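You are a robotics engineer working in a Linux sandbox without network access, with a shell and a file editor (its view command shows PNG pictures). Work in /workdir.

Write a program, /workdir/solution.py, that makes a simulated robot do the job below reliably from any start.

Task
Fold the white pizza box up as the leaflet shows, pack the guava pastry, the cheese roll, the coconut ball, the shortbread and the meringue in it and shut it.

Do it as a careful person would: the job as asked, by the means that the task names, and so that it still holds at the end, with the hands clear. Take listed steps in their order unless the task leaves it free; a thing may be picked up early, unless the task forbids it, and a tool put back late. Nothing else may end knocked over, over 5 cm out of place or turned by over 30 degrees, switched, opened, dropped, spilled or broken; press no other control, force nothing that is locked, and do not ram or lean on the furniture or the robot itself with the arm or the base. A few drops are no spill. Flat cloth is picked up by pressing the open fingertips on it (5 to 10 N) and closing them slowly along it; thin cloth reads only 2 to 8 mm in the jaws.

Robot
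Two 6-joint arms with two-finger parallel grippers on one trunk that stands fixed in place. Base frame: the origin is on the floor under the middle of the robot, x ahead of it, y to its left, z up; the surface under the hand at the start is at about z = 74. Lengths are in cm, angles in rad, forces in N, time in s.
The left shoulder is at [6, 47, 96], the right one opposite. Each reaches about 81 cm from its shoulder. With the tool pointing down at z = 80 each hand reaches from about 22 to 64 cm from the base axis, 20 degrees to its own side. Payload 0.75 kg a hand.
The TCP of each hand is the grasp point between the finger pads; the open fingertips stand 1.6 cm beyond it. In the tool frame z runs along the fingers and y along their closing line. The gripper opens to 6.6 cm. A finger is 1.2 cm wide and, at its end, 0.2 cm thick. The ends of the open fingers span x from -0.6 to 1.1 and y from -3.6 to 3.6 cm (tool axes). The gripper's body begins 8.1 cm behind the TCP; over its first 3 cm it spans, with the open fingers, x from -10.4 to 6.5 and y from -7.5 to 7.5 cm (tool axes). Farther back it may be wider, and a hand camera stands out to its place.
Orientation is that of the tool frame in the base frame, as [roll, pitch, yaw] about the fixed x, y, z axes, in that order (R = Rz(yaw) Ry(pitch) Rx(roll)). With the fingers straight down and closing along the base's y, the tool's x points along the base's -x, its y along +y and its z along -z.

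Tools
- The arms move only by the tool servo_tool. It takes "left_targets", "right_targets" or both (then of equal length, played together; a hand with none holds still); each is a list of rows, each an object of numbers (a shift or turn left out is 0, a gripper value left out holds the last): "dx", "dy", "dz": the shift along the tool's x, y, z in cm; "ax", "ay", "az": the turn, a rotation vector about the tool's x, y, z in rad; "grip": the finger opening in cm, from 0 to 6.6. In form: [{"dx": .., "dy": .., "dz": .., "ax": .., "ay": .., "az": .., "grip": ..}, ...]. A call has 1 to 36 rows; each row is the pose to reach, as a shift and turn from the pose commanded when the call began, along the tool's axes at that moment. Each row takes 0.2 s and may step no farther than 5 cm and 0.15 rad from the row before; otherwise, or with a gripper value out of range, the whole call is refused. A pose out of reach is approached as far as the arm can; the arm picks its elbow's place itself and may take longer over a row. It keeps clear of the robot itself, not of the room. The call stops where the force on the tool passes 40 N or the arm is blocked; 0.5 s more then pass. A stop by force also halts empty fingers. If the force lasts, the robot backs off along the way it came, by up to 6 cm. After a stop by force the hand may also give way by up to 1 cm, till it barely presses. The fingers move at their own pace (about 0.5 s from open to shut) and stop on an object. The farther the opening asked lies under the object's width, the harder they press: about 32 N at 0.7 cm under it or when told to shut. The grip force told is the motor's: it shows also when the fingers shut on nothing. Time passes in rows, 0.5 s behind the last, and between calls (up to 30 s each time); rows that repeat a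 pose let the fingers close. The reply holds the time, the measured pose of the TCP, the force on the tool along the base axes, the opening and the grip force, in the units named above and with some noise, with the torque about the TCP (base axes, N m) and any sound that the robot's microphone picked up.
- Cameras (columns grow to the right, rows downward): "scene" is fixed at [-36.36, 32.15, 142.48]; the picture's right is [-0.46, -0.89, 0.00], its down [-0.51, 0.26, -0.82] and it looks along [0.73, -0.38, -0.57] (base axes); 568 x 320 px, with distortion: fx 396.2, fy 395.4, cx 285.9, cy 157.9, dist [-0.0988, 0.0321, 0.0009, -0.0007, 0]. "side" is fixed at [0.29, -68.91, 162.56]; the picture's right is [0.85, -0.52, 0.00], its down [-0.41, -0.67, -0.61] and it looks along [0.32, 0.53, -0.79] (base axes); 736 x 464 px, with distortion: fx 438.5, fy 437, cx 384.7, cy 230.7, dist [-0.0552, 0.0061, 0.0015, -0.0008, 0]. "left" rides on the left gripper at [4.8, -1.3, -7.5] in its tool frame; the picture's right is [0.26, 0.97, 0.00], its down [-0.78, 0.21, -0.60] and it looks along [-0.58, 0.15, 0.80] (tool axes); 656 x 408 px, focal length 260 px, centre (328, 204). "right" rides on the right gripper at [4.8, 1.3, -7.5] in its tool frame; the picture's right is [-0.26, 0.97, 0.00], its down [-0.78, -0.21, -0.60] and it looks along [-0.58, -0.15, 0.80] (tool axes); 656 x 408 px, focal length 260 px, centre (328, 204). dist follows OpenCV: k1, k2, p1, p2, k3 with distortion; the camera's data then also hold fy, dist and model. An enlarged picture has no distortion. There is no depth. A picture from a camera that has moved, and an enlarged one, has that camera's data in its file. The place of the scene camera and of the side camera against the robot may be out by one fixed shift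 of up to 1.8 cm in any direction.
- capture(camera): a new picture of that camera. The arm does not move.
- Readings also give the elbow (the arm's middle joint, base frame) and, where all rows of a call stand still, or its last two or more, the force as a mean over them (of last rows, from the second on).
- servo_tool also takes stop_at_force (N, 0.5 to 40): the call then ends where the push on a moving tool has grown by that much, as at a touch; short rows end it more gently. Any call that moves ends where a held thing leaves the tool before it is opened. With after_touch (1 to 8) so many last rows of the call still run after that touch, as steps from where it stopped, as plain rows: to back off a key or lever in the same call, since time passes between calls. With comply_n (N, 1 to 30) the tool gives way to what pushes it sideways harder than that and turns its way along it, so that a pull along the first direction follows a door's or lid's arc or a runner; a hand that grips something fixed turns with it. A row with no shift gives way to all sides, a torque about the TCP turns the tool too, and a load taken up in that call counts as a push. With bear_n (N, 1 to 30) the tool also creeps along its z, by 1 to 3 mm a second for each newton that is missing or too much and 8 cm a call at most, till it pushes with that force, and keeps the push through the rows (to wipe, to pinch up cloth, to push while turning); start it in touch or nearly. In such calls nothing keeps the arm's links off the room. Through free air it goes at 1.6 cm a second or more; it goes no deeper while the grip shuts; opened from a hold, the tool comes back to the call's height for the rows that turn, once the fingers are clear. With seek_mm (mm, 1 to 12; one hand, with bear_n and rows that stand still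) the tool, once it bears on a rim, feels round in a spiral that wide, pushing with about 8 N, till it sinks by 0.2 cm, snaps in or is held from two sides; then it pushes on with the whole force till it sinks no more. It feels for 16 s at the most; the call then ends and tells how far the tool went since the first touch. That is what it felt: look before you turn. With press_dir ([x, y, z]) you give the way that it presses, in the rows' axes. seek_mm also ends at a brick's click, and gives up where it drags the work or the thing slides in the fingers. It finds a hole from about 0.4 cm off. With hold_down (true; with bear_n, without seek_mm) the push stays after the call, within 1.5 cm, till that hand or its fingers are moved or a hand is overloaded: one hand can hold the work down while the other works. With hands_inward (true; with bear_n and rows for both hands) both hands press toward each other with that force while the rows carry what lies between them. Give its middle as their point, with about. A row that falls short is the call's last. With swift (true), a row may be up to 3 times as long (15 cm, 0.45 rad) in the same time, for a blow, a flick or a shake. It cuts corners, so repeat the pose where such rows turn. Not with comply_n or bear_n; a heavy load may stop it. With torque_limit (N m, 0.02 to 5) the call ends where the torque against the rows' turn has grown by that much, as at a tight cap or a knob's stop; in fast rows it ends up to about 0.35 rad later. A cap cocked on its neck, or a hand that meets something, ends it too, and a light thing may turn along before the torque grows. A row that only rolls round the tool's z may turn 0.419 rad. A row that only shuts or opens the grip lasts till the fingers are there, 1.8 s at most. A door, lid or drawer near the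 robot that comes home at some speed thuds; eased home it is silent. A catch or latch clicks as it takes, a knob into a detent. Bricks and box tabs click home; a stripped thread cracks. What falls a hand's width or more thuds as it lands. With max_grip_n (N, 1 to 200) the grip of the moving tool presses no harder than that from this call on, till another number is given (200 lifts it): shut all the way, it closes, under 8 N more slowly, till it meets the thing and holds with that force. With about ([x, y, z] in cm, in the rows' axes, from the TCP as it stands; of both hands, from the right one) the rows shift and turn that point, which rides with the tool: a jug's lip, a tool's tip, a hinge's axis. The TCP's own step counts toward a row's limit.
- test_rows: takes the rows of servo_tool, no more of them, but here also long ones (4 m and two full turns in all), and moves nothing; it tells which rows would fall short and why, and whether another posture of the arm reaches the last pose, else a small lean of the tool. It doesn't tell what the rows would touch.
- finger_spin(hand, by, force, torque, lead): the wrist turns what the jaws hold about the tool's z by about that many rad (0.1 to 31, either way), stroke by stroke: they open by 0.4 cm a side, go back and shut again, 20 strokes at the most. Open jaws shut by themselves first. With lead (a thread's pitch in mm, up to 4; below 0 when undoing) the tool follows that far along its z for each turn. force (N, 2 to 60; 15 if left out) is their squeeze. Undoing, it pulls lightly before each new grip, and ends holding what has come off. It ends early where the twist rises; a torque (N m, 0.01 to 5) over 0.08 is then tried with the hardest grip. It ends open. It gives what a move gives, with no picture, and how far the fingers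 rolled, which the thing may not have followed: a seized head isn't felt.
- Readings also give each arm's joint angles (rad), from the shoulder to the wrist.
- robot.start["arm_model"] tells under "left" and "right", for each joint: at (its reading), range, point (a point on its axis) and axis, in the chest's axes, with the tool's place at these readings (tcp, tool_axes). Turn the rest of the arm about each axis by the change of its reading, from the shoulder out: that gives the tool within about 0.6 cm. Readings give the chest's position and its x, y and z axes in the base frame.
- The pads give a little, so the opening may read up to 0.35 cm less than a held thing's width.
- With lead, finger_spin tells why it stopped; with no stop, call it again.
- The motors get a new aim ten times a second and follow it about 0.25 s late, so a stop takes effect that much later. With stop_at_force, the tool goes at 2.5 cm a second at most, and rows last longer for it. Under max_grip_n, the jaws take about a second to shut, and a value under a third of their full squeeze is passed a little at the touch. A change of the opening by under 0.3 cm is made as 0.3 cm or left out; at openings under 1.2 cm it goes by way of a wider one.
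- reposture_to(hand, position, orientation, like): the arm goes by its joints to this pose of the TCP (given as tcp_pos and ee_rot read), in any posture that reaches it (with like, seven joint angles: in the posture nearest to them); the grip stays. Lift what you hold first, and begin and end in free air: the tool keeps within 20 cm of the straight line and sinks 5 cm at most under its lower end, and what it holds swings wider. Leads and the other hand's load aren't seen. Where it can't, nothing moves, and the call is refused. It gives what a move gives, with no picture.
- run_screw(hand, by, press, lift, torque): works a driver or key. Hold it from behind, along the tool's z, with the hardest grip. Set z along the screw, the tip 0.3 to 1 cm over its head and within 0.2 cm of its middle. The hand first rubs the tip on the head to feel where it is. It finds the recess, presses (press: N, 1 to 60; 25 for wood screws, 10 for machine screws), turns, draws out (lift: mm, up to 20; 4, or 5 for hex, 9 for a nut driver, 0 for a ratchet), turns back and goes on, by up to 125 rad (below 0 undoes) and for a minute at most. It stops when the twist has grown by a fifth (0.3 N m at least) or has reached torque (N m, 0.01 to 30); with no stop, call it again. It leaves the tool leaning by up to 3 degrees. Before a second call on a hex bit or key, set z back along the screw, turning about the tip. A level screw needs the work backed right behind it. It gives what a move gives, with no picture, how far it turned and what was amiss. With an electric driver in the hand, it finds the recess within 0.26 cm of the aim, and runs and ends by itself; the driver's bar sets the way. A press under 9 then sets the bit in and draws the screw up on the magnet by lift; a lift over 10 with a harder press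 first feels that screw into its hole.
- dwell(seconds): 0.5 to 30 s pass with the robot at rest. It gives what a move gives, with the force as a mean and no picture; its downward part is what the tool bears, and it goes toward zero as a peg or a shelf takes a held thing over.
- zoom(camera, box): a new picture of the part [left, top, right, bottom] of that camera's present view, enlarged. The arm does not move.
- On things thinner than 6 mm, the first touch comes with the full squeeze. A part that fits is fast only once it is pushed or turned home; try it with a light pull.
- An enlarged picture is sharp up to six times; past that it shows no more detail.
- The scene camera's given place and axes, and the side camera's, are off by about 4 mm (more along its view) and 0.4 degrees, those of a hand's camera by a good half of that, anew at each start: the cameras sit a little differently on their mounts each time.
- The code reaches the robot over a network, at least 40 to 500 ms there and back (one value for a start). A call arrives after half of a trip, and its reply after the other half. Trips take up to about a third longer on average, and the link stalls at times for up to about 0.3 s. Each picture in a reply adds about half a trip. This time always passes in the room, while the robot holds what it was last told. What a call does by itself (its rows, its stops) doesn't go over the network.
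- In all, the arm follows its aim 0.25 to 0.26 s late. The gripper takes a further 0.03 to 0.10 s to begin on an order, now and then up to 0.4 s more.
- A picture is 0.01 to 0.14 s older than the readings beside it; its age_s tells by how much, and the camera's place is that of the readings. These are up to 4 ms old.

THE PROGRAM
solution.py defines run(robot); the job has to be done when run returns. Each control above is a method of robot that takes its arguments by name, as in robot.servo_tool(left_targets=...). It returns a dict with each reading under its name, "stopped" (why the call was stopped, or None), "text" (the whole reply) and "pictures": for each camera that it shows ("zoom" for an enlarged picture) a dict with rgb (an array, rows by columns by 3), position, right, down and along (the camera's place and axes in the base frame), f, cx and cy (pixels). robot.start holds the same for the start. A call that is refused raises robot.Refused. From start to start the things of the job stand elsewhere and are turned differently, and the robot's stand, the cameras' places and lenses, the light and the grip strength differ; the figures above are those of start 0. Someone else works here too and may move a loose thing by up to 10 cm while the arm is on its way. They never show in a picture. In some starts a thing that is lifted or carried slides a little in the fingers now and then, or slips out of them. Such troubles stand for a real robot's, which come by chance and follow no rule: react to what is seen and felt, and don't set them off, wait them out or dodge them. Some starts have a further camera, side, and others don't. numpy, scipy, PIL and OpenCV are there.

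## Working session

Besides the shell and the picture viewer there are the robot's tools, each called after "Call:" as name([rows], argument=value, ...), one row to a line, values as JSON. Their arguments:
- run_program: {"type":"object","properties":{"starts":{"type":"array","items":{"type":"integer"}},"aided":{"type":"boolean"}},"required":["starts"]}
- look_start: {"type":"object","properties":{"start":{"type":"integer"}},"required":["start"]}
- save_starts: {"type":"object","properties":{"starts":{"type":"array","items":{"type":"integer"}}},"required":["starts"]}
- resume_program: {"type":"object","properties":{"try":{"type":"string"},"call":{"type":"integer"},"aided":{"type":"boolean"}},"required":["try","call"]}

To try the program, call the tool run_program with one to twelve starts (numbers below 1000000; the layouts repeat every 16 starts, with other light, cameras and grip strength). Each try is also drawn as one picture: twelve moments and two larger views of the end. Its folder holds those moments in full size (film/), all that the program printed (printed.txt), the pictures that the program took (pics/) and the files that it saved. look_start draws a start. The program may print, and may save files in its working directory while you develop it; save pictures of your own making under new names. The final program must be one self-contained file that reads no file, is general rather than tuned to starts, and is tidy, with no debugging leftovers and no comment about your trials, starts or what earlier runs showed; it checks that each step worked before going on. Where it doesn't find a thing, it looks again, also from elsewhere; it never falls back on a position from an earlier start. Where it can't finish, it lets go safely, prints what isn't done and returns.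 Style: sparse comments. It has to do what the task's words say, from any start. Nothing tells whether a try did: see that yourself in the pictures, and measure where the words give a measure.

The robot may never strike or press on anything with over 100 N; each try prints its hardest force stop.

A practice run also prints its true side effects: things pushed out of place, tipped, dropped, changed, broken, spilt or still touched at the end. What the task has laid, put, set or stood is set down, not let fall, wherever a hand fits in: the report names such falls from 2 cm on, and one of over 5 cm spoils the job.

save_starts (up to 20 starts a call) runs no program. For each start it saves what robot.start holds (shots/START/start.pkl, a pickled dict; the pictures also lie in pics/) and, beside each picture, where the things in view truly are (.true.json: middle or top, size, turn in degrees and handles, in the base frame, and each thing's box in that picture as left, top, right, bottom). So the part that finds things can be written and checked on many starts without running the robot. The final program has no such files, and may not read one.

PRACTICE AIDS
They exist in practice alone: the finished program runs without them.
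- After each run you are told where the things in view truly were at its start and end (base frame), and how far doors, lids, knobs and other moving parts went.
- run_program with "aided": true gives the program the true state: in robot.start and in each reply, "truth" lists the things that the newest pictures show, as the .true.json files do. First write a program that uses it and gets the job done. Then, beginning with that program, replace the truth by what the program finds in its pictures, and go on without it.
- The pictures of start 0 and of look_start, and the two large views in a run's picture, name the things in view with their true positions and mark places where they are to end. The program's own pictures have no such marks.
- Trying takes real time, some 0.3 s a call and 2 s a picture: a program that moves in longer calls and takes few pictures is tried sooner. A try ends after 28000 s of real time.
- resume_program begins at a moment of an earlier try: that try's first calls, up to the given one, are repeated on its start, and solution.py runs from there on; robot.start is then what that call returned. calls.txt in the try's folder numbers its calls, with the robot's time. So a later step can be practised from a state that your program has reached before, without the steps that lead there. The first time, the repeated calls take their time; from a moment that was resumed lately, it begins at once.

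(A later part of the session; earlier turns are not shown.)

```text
truly, parts that move: white pizza box front wall turns from 90 (shut) to 0 (open) degrees: -0 at the start, -0.2 to 98.9 on the way, 89.4 at the end; white pizza box wall top turns from 90 (shut) to 0 (open) degrees: -0 at the start, -0 to 147.3 on the way, 92.8 at the end; white pizza box inner wall turns from 90 (shut) to 0 (open) degrees: 0 at the start, -1.3 to 106.7 on the way, 86.3 at the end; white pizza box right front ear turns from 90 (shut) to 0 (open) degrees: -0 at the start, -14.8 to 130.9 on the way, 89.6 at the end; white pizza box left front ear turns from 90 (shut) to 0 (open) degrees: -0 at the start, -17.6 to 127.7 on the way, 89.6 at the end; white pizza box right side turns from 90 (shut) to 0 (open) degrees: 0 at the start, 0 to 141.7 on the way, 89.6 at the end; white pizza box left side turns from 90 (shut) to 0 (open) degrees: 0 at the start, 0 to 142.6 on the way, 89.6 at the end; white pizza box back wall turns from 90 (shut) to 0 (open) degrees: -0 at the start, -0.4 to 87.6 on the way, 87.6 at the end
creasing the wings and the flap: the wing+ does not stay up
packing the pastries: left hand: [38.4 -6.2 74.9]

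start 51: the program ran to its end; ended at 1204 s after 510 calls; force stops 2, the hardest at 40 N; side effects: none; picture: runs/052_start51/film.png
truly, at the start (base frame, cm): white pizza box middle [34.3, -25.3, 74.1], turned -166.0 degrees; guava pastry middle [36.3, 13.4, 75.4], turned -40.0 degrees; white pizza box inside top [34.3, -25.4, 74.3], turned -166.0 degrees; cheese roll middle [42.9, 8.1, 75.5], turned -40.0 degrees; coconut ball middle [42.4, 19.6, 75.8], turned -45.0 degrees; shortbread middle [50.5, 15.9, 75.3], turned -45.0 degrees; meringue middle [48.5, 25.8, 75.9], turned -43.0 degrees; white pizza box front wall middle [31.4, -13.5, 74.1], turned to -0.0 degrees (shut 90.0, open 0.0); white pizza box left side middle [47.4, -22.0, 74.1], turned to 0.0 degrees (shut 90.0, open 0.0); white pizza box wall top middle [30.7, -10.9, 74.1], turned to -0.0 degrees (shut 90.0, open 0.0); white pizza box left front ear middle [44.5, -10.1, 74.1], turned to -0.0 degrees (shut 90.0, open 0.0); white pizza box inner wall middle [30.1, -8.3, 74.1], turned to 0.0 degrees (shut 90.0, open 0.0); baking sheet middle [45.4, 16.7, 74.4], turned -44.0 degrees; white pizza box back wall middle [37.1, -37.0, 74.1], turned to -0.0 degrees (shut 90.0, open 0.0); white pizza box left back ear middle [50.3, -33.7, 74.1], turned to 0.0 degrees (shut 90.0, open 0.0); white pizza box right front ear middle [18.2, -16.6, 74.1], turned to -0.0 degrees (shut 90.0, open 0.0)
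truly, at the end (base frame, cm): white pizza box middle [35.1, -9.9, 74.1], turned -169.0 degrees; guava pastry middle [35.6, -13.7, 75.3], turned -64.0 degrees; white pizza box inside top [35.2, -10.0, 74.3], turned -169.0 degrees; cheese roll middle [34.4, -5.5, 75.4], turned -80.0 degrees; coconut ball middle [42.2, -11.1, 75.7], turned -31.0 degrees; shortbread middle [27.9, -8.3, 75.2], turned -36.0 degrees; meringue middle [41.0, -5.9, 75.8], turned -29.0 degrees; baking sheet middle [45.8, 20.3, 74.4], turned -46.0 degrees; white pizza box right lid wing middle [26.1, -19.5, 86.4], turned to 91.9 degrees (shut 90.0, open 0.0); white pizza box lid middle [36.9, -19.4, 86.7], turned to 55.0 degrees (shut 90.0, open 0.0); white pizza box lid flap middle [36.0, -14.7, 96.0], turned to 54.4 degrees (shut 90.0, open 0.0); white pizza box wall top middle [33.4, -0.7, 79.0], turned to 90.4 degrees (shut 90.0, open 0.0); white pizza box right back ear middle [28.5, -20.7, 76.6], turned to 88.2 degrees (shut 90.0, open 0.0); white pizza box front wall middle [33.3, -0.4, 76.6], turned to 89.4 degrees (shut 90.0, open 0.0); white pizza box left front ear middle [41.5, 0.8, 76.6], turned to 89.6 degrees (shut 90.0, open 0.0); white pizza box back wall middle [37.2, -20.8, 76.1], turned to 53.2 degrees (shut 90.0, open 0.0)
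truly, parts that move: white pizza box front wall turns from 90 (shut) to 0 (open) degrees: -0 at the start, -0.2 to 90.6 on the way, 89.4 at the end; white pizza box left side turns from 90 (shut) to 0 (open) degrees: 0 at the start, 0 to 146.3 on the way, 89.2 at the end; white pizza box wall top turns from 90 (shut) to 0 (open) degrees: -0 at the start, -0 to 150.3 on the way, 90.4 at the end; white pizza box left front ear turns from 90 (shut) to 0 (open) degrees: -0 at the start, -27.8 to 119.6 on the way, 89.6 at the end; white pizza box inner wall turns from 90 (shut) to 0 (open) degrees: 0 at the start, -0.2 to 109.1 on the way, 88.7 at the end; white pizza box back wall turns from 90 (shut) to 0 (open) degrees: -0 at the start, -0.4 to 90.4 on the way, 53.2 at the end; white pizza box left back ear turns from 90 (shut) to 0 (open) degrees: 0 at the start, -27.7 to 172 on the way, 90.1 at the end; white pizza box right front ear turns from 90 (shut) to 0 (open) degrees: -0 at the start, -12.9 to 130 on the way, 89.6 at the end
shutting the lid: the lid does not stay shut
shutting the lid: the box is not to be seen
shutting the lid: the box is not to be seen

start 52: the program ran to its end; ended at 1725 s after 780 calls; force stops 1, the hardest at 40 N; side effects: none; picture: runs/052_start52/film.png
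truly, at the start (base frame, cm): white pizza box middle [43.6, -21.5, 74.1], turned 156.0 degrees; guava pastry middle [42.4, 24.2, 75.4], turned -165.0 degrees; white pizza box inside top [43.5, -21.7, 74.3], turned 156.0 degrees; cheese roll middle [34.3, 21.8, 75.5], turned -165.0 degrees; coconut ball middle [44.0, 15.6, 75.8], turned -170.0 degrees; shortbread middle [36.3, 11.1, 75.3], turned -171.0 degrees; meringue middle [45.5, 7.0, 75.9], turned -168.0 degrees; white pizza box right side middle [31.2, -16.0, 74.1], turned to 0.0 degrees (shut 90.0, open 0.0); white pizza box right front ear middle [36.1, -4.8, 74.1], turned to -0.0 degrees (shut 90.0, open 0.0); white pizza box right back ear middle [26.4, -27.0, 74.1], turned to 0.0 degrees (shut 90.0, open 0.0); white pizza box front wall middle [48.5, -10.4, 74.1], turned to -0.0 degrees (shut 90.0, open 0.0); white pizza box wall top middle [49.6, -7.9, 74.1], turned to -0.0 degrees (shut 90.0, open 0.0); white pizza box inner wall middle [50.7, -5.5, 74.1], turned to 0.0 degrees (shut 90.0, open 0.0); white pizza box back wall middle [38.7, -32.6, 74.1], turned to -0.0 degrees (shut 90.0, open 0.0); baking sheet middle [39.9, 14.8, 74.4], turned -170.0 degrees; white pizza box left side middle [56.0, -27.0, 74.1], turned to 0.0 degrees (shut 90.0, open 0.0)
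truly, at the end (base frame, cm): white pizza box middle [32.9, -12.2, 74.1], turned -178.0 degrees; guava pastry middle [32.8, -15.2, 75.3], turned -178.0 degrees; white pizza box inside top [32.9, -12.3, 74.3], turned -178.0 degrees; cheese roll middle [26.4, -8.3, 75.4], turned -88.0 degrees; coconut ball middle [38.5, -6.1, 75.7], turned -170.0 degrees; shortbread middle [33.8, -9.8, 75.2], turned -172.0 degrees; meringue middle [26.7, -16.8, 75.8], turned -70.0 degrees; baking sheet middle [39.3, 15.9, 74.4], turned -172.0 degrees; white pizza box back wall middle [33.2, -21.9, 76.6], turned to 87.5 degrees (shut 90.0, open 0.0); white pizza box right back ear middle [24.8, -21.7, 76.6], turned to 89.5 degrees (shut 90.0, open 0.0); white pizza box wall top middle [32.7, -2.8, 78.9], turned to 91.2 degrees (shut 90.0, open 0.0); white pizza box left back ear middle [41.7, -21.2, 76.6], turned to 89.5 degrees (shut 90.0, open 0.0); white pizza box front wall middle [32.7, -2.5, 76.6], turned to 89.4 degrees (shut 90.0, open 0.0); white pizza box inner wall middle [32.7, -3.2, 76.6], turned to 88.0 degrees (shut 90.0, open 0.0); white pizza box lid flap middle [32.7, -3.6, 76.5], turned to 85.7 degrees (shut 90.0, open 0.0); white pizza box left front ear middle [40.9, -2.6, 76.6], turned to 89.6 degrees (shut 90.0, open 0.0)
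truly, parts that move: white pizza box right side turns from 90 (shut) to 0 (open) degrees: 0 at the start, 0 to 142.7 on the way, 89.5 at the end; white pizza box right front ear turns from 90 (shut) to 0 (open) degrees: -0 at the start, -18 to 128.5 on the way, 89.6 at the end; white pizza box right back ear turns from 90 (shut) to 0 (open) degrees: 0 at the start, -18 to 172 on the way, 89.5 at the end; white pizza box front wall turns from 90 (shut) to 0 (open) degrees: -0 at the start, -0.2 to 90.6 on the way, 89.4 at the end; white pizza box wall top turns from 90 (shut) to 0 (open) degrees: -0 at the start, -0 to 152.6 on the way, 91.2 at the end; white pizza box inner wall turns from 90 (shut) to 0 (open) degrees: 0 at the start, -0.6 to 104.9 on the way, 88 at the end; white pizza box back wall turns from 90 (shut) to 0 (open) degrees: -0 at the start, -0.6 to 87.5 on the way, 87.5 at the end; white pizza box left side turns from 90 (shut) to 0 (open) degrees: 0 at the start, 0 to 143.6 on the way, 89.5 at the end
rolling the front wall in: the front wall does not click in

start 53: the program ran to its end; ended at 1374 s after 585 calls; force stops 3, the hardest at 41 N; side effects: none; picture: runs/052_start53/film.png
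truly, at the start (base frame, cm): white pizza box middle [37.7, -28.2, 74.1], turned -170.0 degrees; guava pastry middle [42.3, 21.3, 75.4], turned -165.0 degrees; white pizza box inside top [37.7, -28.4, 74.3], turned -170.0 degrees; cheese roll middle [34.2, 18.8, 75.5], turned -165.0 degrees; coconut ball middle [43.9, 12.7, 75.8], turned -170.0 degrees; shortbread middle [36.2, 8.2, 75.3], turned -170.0 degrees; meringue middle [45.5, 4.2, 75.9], turned -168.0 degrees; baking sheet middle [39.8, 11.9, 74.4], turned -169.0 degrees; white pizza box wall top middle [35.2, -13.6, 74.1], turned to -0.0 degrees (shut 90.0, open 0.0); white pizza box inner wall middle [34.8, -11.0, 74.1], turned to 0.0 degrees (shut 90.0, open 0.0); white pizza box front wall middle [35.7, -16.3, 74.1], turned to -0.0 degrees (shut 90.0, open 0.0); white pizza box right front ear middle [22.3, -18.4, 74.1], turned to -0.0 degrees (shut 90.0, open 0.0); white pizza box left front ear middle [49.0, -13.9, 74.1], turned to -0.0 degrees (shut 90.0, open 0.0); white pizza box right side middle [24.3, -30.5, 74.1], turned to 0.0 degrees (shut 90.0, open 0.0); white pizza box left side middle [51.1, -26.0, 74.1], turned to 0.0 degrees (shut 90.0, open 0.0); white pizza box back wall middle [39.7, -40.1, 74.1], turned to -0.0 degrees (shut 90.0, open 0.0)
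truly, at the end (base frame, cm): white pizza box middle [32.3, -14.5, 74.1], turned -179.0 degrees; guava pastry middle [38.5, -12.4, 75.3], turned -150.0 degrees; white pizza box inside top [32.3, -14.6, 74.3], turned -179.0 degrees; cheese roll middle [26.4, -10.2, 75.4], turned -177.0 degrees; coconut ball middle [32.4, -18.5, 75.7], turned -165.0 degrees; shortbread middle [26.0, -19.3, 75.2], turned -60.0 degrees; meringue middle [33.1, -10.8, 75.8], turned -169.0 degrees; baking sheet middle [39.8, 12.0, 74.4], turned -169.0 degrees; white pizza box back wall middle [32.4, -24.2, 76.6], turned to 87.5 degrees (shut 90.0, open 0.0); white pizza box right back ear middle [23.9, -23.9, 76.6], turned to 89.4 degrees (shut 90.0, open 0.0); white pizza box left back ear middle [40.8, -23.7, 76.6], turned to 89.4 degrees (shut 90.0, open 0.0); white pizza box wall top middle [32.1, -5.1, 78.9], turned to 93.0 degrees (shut 90.0, open 0.0); white pizza box front wall middle [32.1, -4.8, 76.6], turned to 89.4 degrees (shut 90.0, open 0.0); white pizza box lid middle [32.3, -15.2, 78.7], turned to 94.2 degrees (shut 90.0, open 0.0); white pizza box inner wall middle [32.1, -5.5, 76.6], turned to 86.2 degrees (shut 90.0, open 0.0); white pizza box right front ear middle [23.9, -5.2, 76.6], turned to 89.6 degrees (shut 90.0, open 0.0)
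truly, parts that move: white pizza box wall top turns from 90 (shut) to 0 (open) degrees: -0 at the start, -0 to 153.3 on the way, 93 at the end; white pizza box inner wall turns from 90 (shut) to 0 (open) degrees: 0 at the start, -0.8 to 109.2 on the way, 86.2 at the end; white pizza box front wall turns from 90 (shut) to 0 (open) degrees: -0 at the start, -0.2 to 92.7 on the way, 89.4 at the end; white pizza box right front ear turns from 90 (shut) to 0 (open) degrees: -0 at the start, -16.9 to 128.2 on the way, 89.6 at the end; white pizza box left front ear turns from 90 (shut) to 0 (open) degrees: -0 at the start, -18.9 to 121.1 on the way, 89.6 at the end; white pizza box right side turns from 90 (shut) to 0 (open) degrees: 0 at the start, 0 to 142.3 on the way, 89.5 at the end; white pizza box left side turns from 90 (shut) to 0 (open) degrees: 0 at the start, 0 to 143.2 on the way, 89.5 at the end; white pizza box back wall turns from 90 (shut) to 0 (open) degrees: -0 at the start, -28 to 87.5 on the way, 87.5 at the end

start 55: the program ran to its end; ended at 1599 s after 653 calls; force stops 9, the hardest at 42 N; side effects: none; picture: runs/052_start55/film.png
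truly, at the start (base frame, cm): white pizza box middle [36.3, -27.1, 74.1], turned 166.0 degrees; guava pastry middle [47.1, 19.9, 75.4], turned -130.0 degrees; white pizza box inside top [36.2, -27.3, 74.3], turned 166.0 degrees; cheese roll middle [41.9, 13.3, 75.5], turned -130.0 degrees; coconut ball middle [53.4, 13.9, 75.8], turned -135.0 degrees; shortbread middle [49.7, 5.7, 75.3], turned -135.0 degrees; meringue middle [59.6, 7.8, 75.9], turned -133.0 degrees; cage roof middle [43.0, 78.0, 78.3], turned -90.0 degrees; white pizza box right front ear middle [26.1, -11.9, 74.1], turned to -0.0 degrees (shut 90.0, open 0.0); white pizza box wall top middle [39.8, -12.7, 74.1], turned to -0.0 degrees (shut 90.0, open 0.0); white pizza box front wall middle [39.2, -15.4, 74.1], turned to -0.0 degrees (shut 90.0, open 0.0); white pizza box inner wall middle [40.5, -10.1, 74.1], turned to 0.0 degrees (shut 90.0, open 0.0); white pizza box right side middle [23.1, -23.8, 74.1], turned to 0.0 degrees (shut 90.0, open 0.0); white pizza box right back ear middle [20.2, -35.5, 74.1], turned to 0.0 degrees (shut 90.0, open 0.0); white pizza box left front ear middle [52.4, -18.5, 74.1], turned to -0.0 degrees (shut 90.0, open 0.0); white pizza box back wall middle [33.4, -38.8, 74.1], turned to -0.0 degrees (shut 90.0, open 0.0)
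truly, at the end (base frame, cm): white pizza box middle [31.8, -6.9, 74.1], turned -179.0 degrees; guava pastry middle [37.8, -9.0, 75.3], turned -150.0 degrees; white pizza box inside top [31.8, -7.0, 74.3], turned -179.0 degrees; cheese roll middle [31.4, -2.8, 75.4], turned -90.0 degrees; coconut ball middle [38.0, -3.5, 75.7], turned -140.0 degrees; shortbread middle [25.4, -10.9, 75.2], turned 6.0 degrees; meringue middle [32.0, -10.9, 75.8], turned -178.0 degrees; white pizza box wall top middle [31.7, 2.5, 78.9], turned to 93.8 degrees (shut 90.0, open 0.0); white pizza box front wall middle [31.7, 2.8, 76.6], turned to 89.4 degrees (shut 90.0, open 0.0); white pizza box inner wall middle [31.7, 2.1, 76.6], turned to 85.4 degrees (shut 90.0, open 0.0); white pizza box lid flap middle [31.7, 1.7, 76.5], turned to 85.7 degrees (shut 90.0, open 0.0); white pizza box left front ear middle [39.8, 2.6, 76.5], turned to 89.6 degrees (shut 90.0, open 0.0); white pizza box right front ear middle [23.5, 2.4, 76.5], turned to 89.6 degrees (shut 90.0, open 0.0); baking sheet middle [50.4, 10.8, 74.4], turned -134.0 degrees; white pizza box lid middle [31.8, -7.6, 78.7], turned to 94.0 degrees (shut 90.0, open 0.0); white pizza box back wall middle [31.9, -16.6, 76.6], turned to 87.5 degrees (shut 90.0, open 0.0)
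truly, parts that move: white pizza box right front ear turns from 90 (shut) to 0 (open) degrees: -0 at the start, -21.5 to 125.8 on the way, 89.6 at the end; white pizza box wall top turns from 90 (shut) to 0 (open) degrees: -0 at the start, -0 to 139.1 on the way, 93.8 at the end; white pizza box front wall turns from 90 (shut) to 0 (open) degrees: -0 at the start, -0.3 to 90.6 on the way, 89.4 at the end; white pizza box inner wall turns from 90 (shut) to 0 (open) degrees: 0 at the start, -0.6 to 109.8 on the way, 85.4 at the end; white pizza box right side turns from 90 (shut) to 0 (open) degrees: 0 at the start, 0 to 144 on the way, 91.6 at the end; white pizza box right back ear turns from 90 (shut) to 0 (open) degrees: 0 at the start, -21.4 to 172 on the way, 89.5 at the end; white pizza box left front ear turns from 90 (shut) to 0 (open) degrees: -0 at the start, -18.7 to 119.6 on the way, 89.6 at the end; white pizza box back wall turns from 90 (shut) to 0 (open) degrees: -0 at the start, -0.2 to 87.5 on the way, 87.5 at the end
packing the pastries: left hand: [47.9 20.4 76.1]
shutting the lid: the lid does not stay shut
shutting the lid: the lid does not stay shut

start 57: the program ran to its end; ended at 1262 s after 507 calls; force stops 1, the hardest at 40 N; side effects: none; picture: runs/052_start57/film.png
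truly, at the start (base frame, cm): white pizza box middle [30.7, -36.4, 74.1], turned -170.0 degrees; guava pastry middle [37.7, 17.0, 75.4], turned -92.0 degrees; white pizza box inside top [30.7, -36.6, 74.3], turned -170.0 degrees; cheese roll middle [37.7, 8.5, 75.5], turned -92.0 degrees; coconut ball middle [46.4, 16.0, 75.8], turned -97.0 degrees; shortbread middle [48.5, 7.4, 75.3], turned -97.0 degrees; meringue middle [55.0, 15.1, 75.9], turned -95.0 degrees; white pizza box left front ear middle [41.8, -21.9, 74.1], turned to -0.0 degrees (shut 90.0, open 0.0); white pizza box front wall middle [28.5, -24.5, 74.1], turned to -0.0 degrees (shut 90.0, open 0.0); white pizza box wall top middle [28.0, -21.8, 74.1], turned to -0.0 degrees (shut 90.0, open 0.0); white pizza box left side middle [44.0, -34.0, 74.1], turned to 0.0 degrees (shut 90.0, open 0.0); white pizza box inner wall middle [27.5, -19.2, 74.1], turned to 0.0 degrees (shut 90.0, open 0.0); baking sheet middle [46.0, 11.9, 74.4], turned -96.0 degrees; white pizza box left back ear middle [46.2, -45.8, 74.1], turned to 0.0 degrees (shut 90.0, open 0.0); white pizza box right front ear middle [15.1, -26.8, 74.1], turned to -0.0 degrees (shut 90.0, open 0.0); white pizza box back wall middle [32.9, -48.3, 74.1], turned to -0.0 degrees (shut 90.0, open 0.0)
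truly, at the end (base frame, cm): white pizza box middle [31.8, -9.8, 74.1], turned -176.0 degrees; white pizza box inside top [31.9, -10.0, 74.3], turned -176.0 degrees; cheese roll middle [31.6, -5.7, 75.4], turned -86.0 degrees; coconut ball middle [38.4, -12.7, 75.7], turned -97.0 degrees; shortbread middle [31.2, -13.9, 75.2], turned -98.0 degrees; baking sheet middle [46.0, 11.9, 74.4], turned -96.0 degrees; white pizza box wall top middle [31.2, -0.5, 78.9], turned to 91.7 degrees (shut 90.0, open 0.0); white pizza box front wall middle [31.2, -0.1, 76.6], turned to 89.4 degrees (shut 90.0, open 0.0); white pizza box inner wall middle [31.2, -0.9, 76.6], turned to 87.4 degrees (shut 90.0, open 0.0); white pizza box left front ear middle [39.4, 0.1, 76.6], turned to 89.6 degrees (shut 90.0, open 0.0); white pizza box lid flap middle [31.2, -1.3, 76.4], turned to 85.4 degrees (shut 90.0, open 0.0); white pizza box back wall middle [32.5, -19.5, 76.6], turned to 87.6 degrees (shut 90.0, open 0.0); white pizza box right back ear middle [24.1, -19.7, 76.6], turned to 89.7 degrees (shut 90.0, open 0.0); white pizza box left back ear middle [41.0, -18.5, 76.6], turned to 89.4 degrees (shut 90.0, open 0.0); leaflet middle [67.8, -42.7, 87.3], turned -83.0 degrees; white pizza box lid middle [31.9, -10.5, 78.7], turned to 94.3 degrees (shut 90.0, open 0.0)
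truly, parts that move: white pizza box left front ear turns from 90 (shut) to 0 (open) degrees: -0 at the start, -17.6 to 127.9 on the way, 89.6 at the end; white pizza box front wall turns from 90 (shut) to 0 (open) degrees: -0 at the start, -0.2 to 91.8 on the way, 89.4 at the end; white pizza box wall top turns from 90 (shut) to 0 (open) degrees: -0 at the start, -0 to 153.4 on the way, 91.7 at the end; white pizza box left side turns from 90 (shut) to 0 (open) degrees: 0 at the start, 0 to 143.2 on the way, 89.5 at the end; white pizza box inner wall turns from 90 (shut) to 0 (open) degrees: 0 at the start, -1.5 to 106.2 on the way, 87.4 at the end; white pizza box left back ear turns from 90 (shut) to 0 (open) degrees: 0 at the start, -17.5 to 171.3 on the way, 89.4 at the end; white pizza box right front ear turns from 90 (shut) to 0 (open) degrees: -0 at the start, -16.4 to 128.3 on the way, 89.6 at the end; white pizza box back wall turns from 90 (shut) to 0 (open) degrees: -0 at the start, -0.5 to 87.6 on the way, 87.6 at the end

start 60: the program ran to its end; ended at 1412 s after 577 calls; force stops 3, the hardest at 40 N; side effects: none; picture: runs/052_start60/film.png
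truly, at the start (base frame, cm): white pizza box middle [36.8, -26.3, 74.1], turned 155.0 degrees; guava pastry middle [48.9, 27.0, 75.4], turned -139.0 degrees; white pizza box inside top [36.7, -26.5, 74.3], turned 155.0 degrees; cheese roll middle [42.7, 21.3, 75.5], turned -139.0 degrees; coconut ball middle [54.1, 20.0, 75.8], turned -144.0 degrees; shortbread middle [49.2, 12.6, 75.3], turned -144.0 degrees; meringue middle [59.3, 13.1, 75.9], turned -142.0 degrees; white pizza box front wall middle [41.8, -15.4, 74.1], turned to -0.0 degrees (shut 90.0, open 0.0); white pizza box wall top middle [43.0, -12.9, 74.1], turned to -0.0 degrees (shut 90.0, open 0.0); white pizza box inner wall middle [44.1, -10.4, 74.1], turned to -0.0 degrees (shut 90.0, open 0.0); white pizza box right front ear middle [29.6, -9.6, 74.1], turned to 0.0 degrees (shut 90.0, open 0.0); baking sheet middle [50.7, 17.5, 74.4], turned -143.0 degrees; white pizza box left front ear middle [54.2, -20.8, 74.1], turned to -0.0 degrees (shut 90.0, open 0.0); white pizza box right side middle [24.5, -20.7, 74.1], turned to 0.0 degrees (shut 90.0, open 0.0); white pizza box left side middle [49.1, -32.0, 74.1], turned to 0.0 degrees (shut 90.0, open 0.0); white pizza box back wall middle [31.8, -37.3, 74.1], turned to -0.0 degrees (shut 90.0, open 0.0)
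truly, at the end (base frame, cm): white pizza box middle [32.6, -8.8, 74.1], turned -177.0 degrees; guava pastry middle [48.0, 27.9, 75.4], turned -138.0 degrees; white pizza box inside top [32.6, -8.9, 74.3], turned -177.0 degrees; cheese roll middle [26.1, -5.9, 75.4], turned -57.0 degrees; coconut ball middle [53.7, 20.8, 75.8], turned -143.0 degrees; shortbread middle [32.5, -11.9, 75.2], turned -147.0 degrees; meringue middle [32.2, -5.3, 75.8], turned -86.0 degrees; white pizza box lid flap middle [34.1, -38.9, 86.2], turned to 72.2 degrees (shut 90.0, open 0.0); white pizza box right lid wing middle [23.1, -31.0, 82.1], turned to 94.3 degrees (shut 90.0, open 0.0); white pizza box lid middle [33.7, -31.0, 80.3], turned to -0.9 degrees (shut 90.0, open 0.0); white pizza box left lid wing middle [44.2, -29.9, 82.1], turned to 94.2 degrees (shut 90.0, open 0.0); baking sheet middle [50.7, 17.5, 74.4], turned -143.0 degrees; white pizza box wall top middle [32.1, 0.6, 79.0], turned to 82.5 degrees (shut 90.0, open 0.0); white pizza box front wall middle [32.1, 0.9, 76.6], turned to 89.4 degrees (shut 90.0, open 0.0); white pizza box inner wall middle [32.1, 0.2, 76.7], turned to 96.6 degrees (shut 90.0, open 0.0); white pizza box left front ear middle [40.4, 1.0, 76.6], turned to 89.6 degrees (shut 90.0, open 0.0)
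truly, parts that move: white pizza box front wall turns from 90 (shut) to 0 (open) degrees: -0 at the start, -0.2 to 92.1 on the way, 89.4 at the end; white pizza box wall top turns from 90 (shut) to 0 (open) degrees: -0 at the start, -0 to 151.6 on the way, 82.5 at the end; white pizza box inner wall turns from 90 (shut) to 0 (open) degrees: -0 at the start, -0.8 to 108.9 on the way, 96.6 at the end; white pizza box right front ear turns from 90 (shut) to 0 (open) degrees: 0 at the start, -14.8 to 126.6 on the way, 89.6 at the end; white pizza box left front ear turns from 90 (shut) to 0 (open) degrees: -0 at the start, -18.2 to 119.1 on the way, 89.6 at the end; white pizza box right side turns from 90 (shut) to 0 (open) degrees: 0 at the start, 0 to 141.7 on the way, 88.8 at the end; white pizza box left side turns from 90 (shut) to 0 (open) degrees: 0 at the start, 0 to 142.8 on the way, 88.8 at the end; white pizza box back wall turns from 90 (shut) to 0 (open) degrees: -0 at the start, -0.2 to 82.5 on the way, 26.6 at the end
packing the pastries: left hand: [ 31.9 -14.3  76.5]
packing the pastries: left hand: [37.9 -7.2 75. ]
packing the pastries: left hand: [38.2 -6.5 76.4]

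start 61: the program ran to its end; ended at 1133 s after 438 calls; force stops 0; side effects: none; picture: runs/052_start61/film.png
truly, at the start (base frame, cm): white pizza box middle [28.2, -24.5, 74.1], turned -172.0 degrees; guava pastry middle [46.9, 13.3, 75.4], turned 109.0 degrees; white pizza box inside top [28.3, -24.7, 74.3], turned -172.0 degrees; cheese roll middle [43.9, 21.2, 75.5], turned 109.0 degrees; coconut ball middle [38.5, 11.0, 75.8], turned 104.0 degrees; shortbread middle [33.4, 18.4, 75.3], turned 104.0 degrees; meringue middle [30.1, 8.8, 75.9], turned 106.0 degrees; white pizza box left side middle [41.7, -22.5, 74.1], turned to 0.0 degrees (shut 90.0, open 0.0); white pizza box left front ear middle [39.9, -10.4, 74.1], turned to -0.0 degrees (shut 90.0, open 0.0); white pizza box front wall middle [26.5, -12.6, 74.1], turned to -0.0 degrees (shut 90.0, open 0.0); baking sheet middle [37.4, 15.1, 74.4], turned 105.0 degrees; white pizza box wall top middle [26.1, -9.9, 74.1], turned to -0.0 degrees (shut 90.0, open 0.0); white pizza box inner wall middle [25.7, -7.2, 74.1], turned to 0.0 degrees (shut 90.0, open 0.0); white pizza box left back ear middle [43.4, -34.4, 74.1], turned to 0.0 degrees (shut 90.0, open 0.0); white pizza box back wall middle [30.0, -36.5, 74.1], turned to -0.0 degrees (shut 90.0, open 0.0); leaflet middle [62.2, -31.3, 87.3], turned -84.0 degrees
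truly, at the end (base frame, cm): white pizza box middle [32.7, -11.1, 74.1], turned 179.0 degrees; guava pastry middle [26.1, -7.1, 75.3], turned 88.0 degrees; white pizza box inside top [32.7, -11.2, 74.3], turned 179.0 degrees; cheese roll middle [26.9, -14.0, 75.4], turned 179.0 degrees; coconut ball middle [39.1, -7.5, 75.7], turned 109.0 degrees; shortbread middle [32.1, -6.7, 75.2], turned 149.0 degrees; meringue middle [32.4, -15.3, 75.8], turned 85.0 degrees; baking sheet middle [37.4, 15.1, 74.4], turned 105.0 degrees; white pizza box wall top middle [33.0, -1.7, 79.0], turned to 82.7 degrees (shut 90.0, open 0.0); white pizza box front wall middle [33.0, -1.4, 76.6], turned to 89.4 degrees (shut 90.0, open 0.0); white pizza box lid flap middle [32.9, -2.6, 77.8], turned to 88.9 degrees (shut 90.0, open 0.0); white pizza box inner wall middle [32.9, -2.1, 76.7], turned to 96.4 degrees (shut 90.0, open 0.0); white pizza box back wall middle [32.5, -20.8, 76.6], turned to 87.2 degrees (shut 90.0, open 0.0); white pizza box left front ear middle [41.2, -1.9, 76.6], turned to 89.6 degrees (shut 90.0, open 0.0); white pizza box right back ear middle [24.0, -20.2, 76.6], turned to 90.1 degrees (shut 90.0, open 0.0); white pizza box left back ear middle [41.0, -20.6, 76.6], turned to 90.3 degrees (shut 90.0, open 0.0)
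truly, parts that move: white pizza box left side turns from 90 (shut) to 0 (open) degrees: 0 at the start, 0 to 145.3 on the way, 89.6 at the end; white pizza box left front ear turns from 90 (shut) to 0 (open) degrees: -0 at the start, -25.1 to 121.7 on the way, 89.6 at the end; white pizza box front wall turns from 90 (shut) to 0 (open) degrees: -0 at the start, -0.2 to 90.6 on the way, 89.4 at the end; white pizza box wall top turns from 90 (shut) to 0 (open) degrees: -0 at the start, -0 to 151.9 on the way, 82.7 at the end; white pizza box inner wall turns from 90 (shut) to 0 (open) degrees: 0 at the start, -0.5 to 107.9 on the way, 96.4 at the end; white pizza box left back ear turns from 90 (shut) to 0 (open) degrees: 0 at the start, -25 to 172 on the way, 90.3 at the end; white pizza box back wall turns from 90 (shut) to 0 (open) degrees: -0 at the start, -0.4 to 87.2 on the way, 87.2 at the end; white pizza box lid turns from 90 (shut) to 0 (open) degrees: 0 at the start, -0.6 to 91.8 on the way, 90.2 at the end

start 62: the program ran to its end; ended at 1160 s after 472 calls; force stops 0; side effects: none; picture: runs/052_start62/film.png
truly, at the start (base frame, cm): white pizza box middle [37.0, -30.1, 74.1], turned -169.0 degrees; guava pastry middle [57.9, -4.5, 75.4], turned 72.0 degrees; white pizza box inside top [37.1, -30.2, 74.3], turned -169.0 degrees; cheese roll middle [60.2, 3.6, 75.5], turned 72.0 degrees; coconut ball middle [49.8, -1.2, 75.8], turned 67.0 degrees; shortbread middle [50.1, 7.7, 75.3], turned 67.0 degrees; meringue middle [41.7, 2.0, 75.9], turned 69.0 degrees; cage roof middle [48.0, 73.0, 78.3], turned -90.0 degrees; white pizza box back wall middle [39.3, -41.9, 74.1], turned to -0.0 degrees (shut 90.0, open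 0.0); white pizza box left back ear middle [52.6, -39.3, 74.1], turned to 0.0 degrees (shut 90.0, open 0.0); white pizza box left side middle [50.3, -27.5, 74.1], turned to 0.0 degrees (shut 90.0, open 0.0); white pizza box lid middle [41.6, -53.2, 74.1], turned to 0.0 degrees (shut 90.0, open 0.0); white pizza box left lid wing middle [54.0, -51.2, 74.1], turned to 0.0 degrees (shut 90.0, open 0.0); leaflet middle [71.9, -48.0, 87.3], turned -104.0 degrees; white pizza box right back ear middle [26.0, -44.5, 74.1], turned to 0.0 degrees (shut 90.0, open 0.0); white pizza box right side middle [23.7, -32.7, 74.1], turned to 0.0 degrees (shut 90.0, open 0.0)
truly, at the end (base frame, cm): white pizza box middle [30.9, -15.1, 74.1], turned 180.0 degrees; guava pastry middle [24.4, -19.3, 75.3], turned -166.0 degrees; white pizza box inside top [30.9, -15.3, 74.3], turned 180.0 degrees; cheese roll middle [31.2, -19.5, 75.4], turned 14.0 degrees; coconut ball middle [31.0, -11.5, 75.7], turned 62.0 degrees; shortbread middle [25.6, -12.4, 75.2], turned 57.0 degrees; meringue middle [37.0, -11.6, 75.8], turned 69.0 degrees; white pizza box back wall middle [30.9, -24.9, 76.6], turned to 87.3 degrees (shut 90.0, open 0.0); white pizza box right back ear middle [22.4, -24.4, 76.6], turned to 89.4 degrees (shut 90.0, open 0.0); white pizza box left back ear middle [39.4, -24.5, 76.6], turned to 89.4 degrees (shut 90.0, open 0.0); white pizza box wall top middle [30.9, -5.8, 79.0], turned to 87.4 degrees (shut 90.0, open 0.0); white pizza box lid middle [30.9, -15.8, 79.2], turned to 91.3 degrees (shut 90.0, open 0.0); white pizza box front wall middle [30.9, -5.4, 76.6], turned to 89.4 degrees (shut 90.0, open 0.0); white pizza box lid flap middle [30.9, -6.6, 77.4], turned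 to 88.1 degrees (shut 90.0, open 0.0); white pizza box inner wall middle [30.9, -6.1, 76.6], turned to 91.8 degrees (shut 90.0, open 0.0); white pizza box right front ear middle [22.7, -5.7, 76.6], turned to 89.6 degrees (shut 90.0, open 0.0)
truly, parts that move: white pizza box back wall turns from 90 (shut) to 0 (open) degrees: -0 at the start, -10.7 to 87.3 on the way, 87.3 at the end; white pizza box left back ear turns from 90 (shut) to 0 (open) degrees: 0 at the start, -20.5 to 172 on the way, 89.4 at the end; white pizza box left side turns from 90 (shut) to 0 (open) degrees: 0 at the start, 0 to 143.7 on the way, 89 at the end; white pizza box lid turns from 90 (shut) to 0 (open) degrees: 0 at the start, -0.7 to 91.3 on the way, 91.3 at the end; white pizza box left lid wing turns from 90 (shut) to 0 (open) degrees: 0 at the start, 0 to 172 on the way, 93.3 at the end; white pizza box right back ear turns from 90 (shut) to 0 (open) degrees: 0 at the start, -20.5 to 172 on the way, 89.4 at the end; white pizza box right side turns from 90 (shut) to 0 (open) degrees: 0 at the start, 0 to 143.7 on the way, 89 at the end; white pizza box front wall turns from 90 (shut) to 0 (open) degrees: -0 at the start, -0.2 to 91.4 on the way, 89.4 at the end
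packing the pastries: left hand: [ 32.  -19.5  76.6]

start 63: the program ran to its end; ended at 988 s after 420 calls; force stops 1, the hardest at 40 N; side effects: none; picture: runs/052_start63/film.png
truly, at the start (base frame, cm): white pizza box middle [44.9, -23.0, 74.1], turned 173.0 degrees; guava pastry middle [44.2, 19.0, 75.4], turned -54.0 degrees; white pizza box inside top [44.9, -23.2, 74.3], turned 173.0 degrees; cheese roll middle [49.3, 12.3, 75.5], turned -54.0 degrees; coconut ball middle [51.6, 23.6, 75.8], turned -59.0 degrees; shortbread middle [58.6, 18.0, 75.3], turned -60.0 degrees; meringue middle [59.0, 28.1, 75.9], turned -57.0 degrees; white pizza box right front ear middle [33.0, -9.1, 74.1], turned to -0.0 degrees (shut 90.0, open 0.0); white pizza box right side middle [31.4, -21.3, 74.1], turned to 0.0 degrees (shut 90.0, open 0.0); white pizza box front wall middle [46.4, -11.1, 74.1], turned to -0.0 degrees (shut 90.0, open 0.0); white pizza box wall top middle [46.8, -8.3, 74.1], turned to -0.0 degrees (shut 90.0, open 0.0); white pizza box inner wall middle [47.1, -5.7, 74.1], turned to 0.0 degrees (shut 90.0, open 0.0); white pizza box right back ear middle [29.9, -33.2, 74.1], turned to 0.0 degrees (shut 90.0, open 0.0); white pizza box back wall middle [43.3, -35.0, 74.1], turned to -0.0 degrees (shut 90.0, open 0.0); baking sheet middle [53.8, 20.0, 74.4], turned -59.0 degrees; white pizza box left front ear middle [59.9, -12.6, 74.1], turned to -0.0 degrees (shut 90.0, open 0.0)
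truly, at the end (base frame, cm): white pizza box middle [31.8, -10.8, 74.1], turned -177.0 degrees; guava pastry middle [44.2, 19.1, 75.4], turned -54.0 degrees; white pizza box inside top [31.8, -10.9, 74.3], turned -177.0 degrees; cheese roll middle [49.0, 13.1, 75.5], turned -56.0 degrees; coconut ball middle [51.6, 23.6, 75.8], turned -59.0 degrees; shortbread middle [58.6, 18.0, 75.3], turned -60.0 degrees; meringue middle [59.0, 28.1, 75.9], turned -58.0 degrees; white pizza box lid flap middle [33.2, -40.6, 86.5], turned to 75.4 degrees (shut 90.0, open 0.0); white pizza box right lid wing middle [22.2, -32.8, 82.3], turned to 93.3 degrees (shut 90.0, open 0.0); white pizza box lid middle [32.8, -32.9, 80.5], turned to -0.5 degrees (shut 90.0, open 0.0); white pizza box left lid wing middle [43.3, -31.8, 82.3], turned to 95.0 degrees (shut 90.0, open 0.0); baking sheet middle [53.8, 20.0, 74.4], turned -59.0 degrees; white pizza box wall top middle [31.3, -1.4, 79.0], turned to 82.0 degrees (shut 90.0, open 0.0); white pizza box front wall middle [31.3, -1.1, 76.6], turned to 89.5 degrees (shut 90.0, open 0.0); white pizza box inner wall middle [31.3, -1.8, 76.7], turned to 97.1 degrees (shut 90.0, open 0.0); white pizza box left front ear middle [39.6, -1.0, 76.6], turned to 89.6 degrees (shut 90.0, open 0.0)
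truly, parts that move: white pizza box right front ear turns from 90 (shut) to 0 (open) degrees: -0 at the start, -16.4 to 126.5 on the way, 89.6 at the end; white pizza box right side turns from 90 (shut) to 0 (open) degrees: 0 at the start, 0 to 142.2 on the way, 88.8 at the end; white pizza box front wall turns from 90 (shut) to 0 (open) degrees: -0 at the start, -0.2 to 94.5 on the way, 89.5 at the end; white pizza box wall top turns from 90 (shut) to 0 (open) degrees: -0 at the start, -0 to 149.7 on the way, 82 at the end; white pizza box inner wall turns from 90 (shut) to 0 (open) degrees: 0 at the start, -1.5 to 109.5 on the way, 97.1 at the end; white pizza box right back ear turns from 90 (shut) to 0 (open) degrees: 0 at the start, -16.4 to 172 on the way, 90.1 at the end; white pizza box back wall turns from 90 (shut) to 0 (open) degrees: -0 at the start, -6.1 to 82.3 on the way, 27.3 at the end; white pizza box left front ear turns from 90 (shut) to 0 (open) degrees: -0 at the start, -14.3 to 123.2 on the way, 89.6 at the end
packing the pastries: left hand: [31.5 -6.7 76.4]
packing the pastries: left hand: [31.4 -6.7 76.4]
packing the pastries: left hand: [31.5 -6.6 76.4]
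```

```bash
cd /workdir
for s in 48 49 50 51 52 53 55 57 60 61 62 63; do echo "== $s: $(grep -E '^(DONE|TROUBLE)' runs/052_start$s/log.txt | sed -E 's/^(DONE|TROUBLE) ([a-z]+ [a-z]+ [a-z]+).*#([0-9]+) t.*/\1 \2 \3/; s/DONE //; s/ the//; s/TROUBLE/!!/' | tr '\n' ';') $(tail -1 runs/052_start$s/log.txt)"; done
```

```text
== 48: finding box 12;folding sides 65;folding ears 89;raising front 132;rolling front 357;creasing wings 436;raising lid 454;!! packing pastries 513; end 17:02:31 3604 cpu 127
== 49: finding box 12;folding sides 60;folding ears 90;raising front 132;rolling front 300;creasing wings 381;raising lid 399;packing pastries 519;!! shutting lid 574;!! shutting lid 588;!! shutting lid 603; end 16:47:22 2641 cpu 84
== 50: finding box 13;folding sides 71;folding ears 112;raising front 163;rolling front 227;!! creasing wings 401;creasing wings 477;raising lid 495;!! packing pastries 590;packing pastries 637;shutting lid 658; end 16:54:02 3140 cpu 102
== 51: finding box 12;folding sides 61;folding ears 91;raising front 134;rolling front 199;creasing wings 310;raising lid 328;packing pastries 419;!! shutting lid 484;!! shutting lid 496;!! shutting lid 508; end 16:43:36 2516 cpu 81
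== 52: finding box 13;folding sides 70;folding ears 94;raising front 137;!! rolling front 391;rolling front 497;creasing wings 576;raising lid 594;packing pastries 757;shutting lid 778; end 16:58:00 3330 cpu 147
== 53: finding box 12;folding sides 61;folding ears 103;raising front 146;rolling front 303;creasing wings 384;raising lid 402;packing pastries 561;shutting lid 583; end 16:47:06 2675 cpu 126
== 55: finding box 12;folding sides 61;folding ears 85;raising front 140;rolling front 208;creasing wings 290;raising lid 308;!! packing pastries 461;packing pastries 489;!! shutting lid 545;!! shutting lid 601;shutting lid 651; end 16:56:18 3276 cpu 102
== 57: finding box 12;folding sides 73;folding ears 115;raising front 163;rolling front 281;creasing wings 381;raising lid 399;packing pastries 484;shutting lid 505; end 16:44:33 2570 cpu 64
== 60: finding box 12;folding sides 60;folding ears 84;raising front 127;rolling front 224;creasing wings 313;raising lid 331;!! packing pastries 346;!! packing pastries 548;!! packing pastries 570; end 16:45:26 2576 cpu 112
== 61: finding box 12;folding sides 65;folding ears 105;raising front 143;rolling front 226;creasing wings 304;raising lid 321;packing pastries 416;shutting lid 436; end 16:38:41 2121 cpu 63
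== 62: finding box 12;folding sides 62;folding ears 86;raising front 129;rolling front 228;creasing wings 293;raising lid 311;!! packing pastries 344;packing pastries 448;shutting lid 470; end 16:39:22 2159 cpu 89
== 63: finding box 12;folding sides 55;folding ears 79;raising front 124;rolling front 261;creasing wings 336;raising lid 354;!! packing pastries 369;!! packing pastries 391;!! packing pastries 413; end 16:34:14 1856 cpu 64
```

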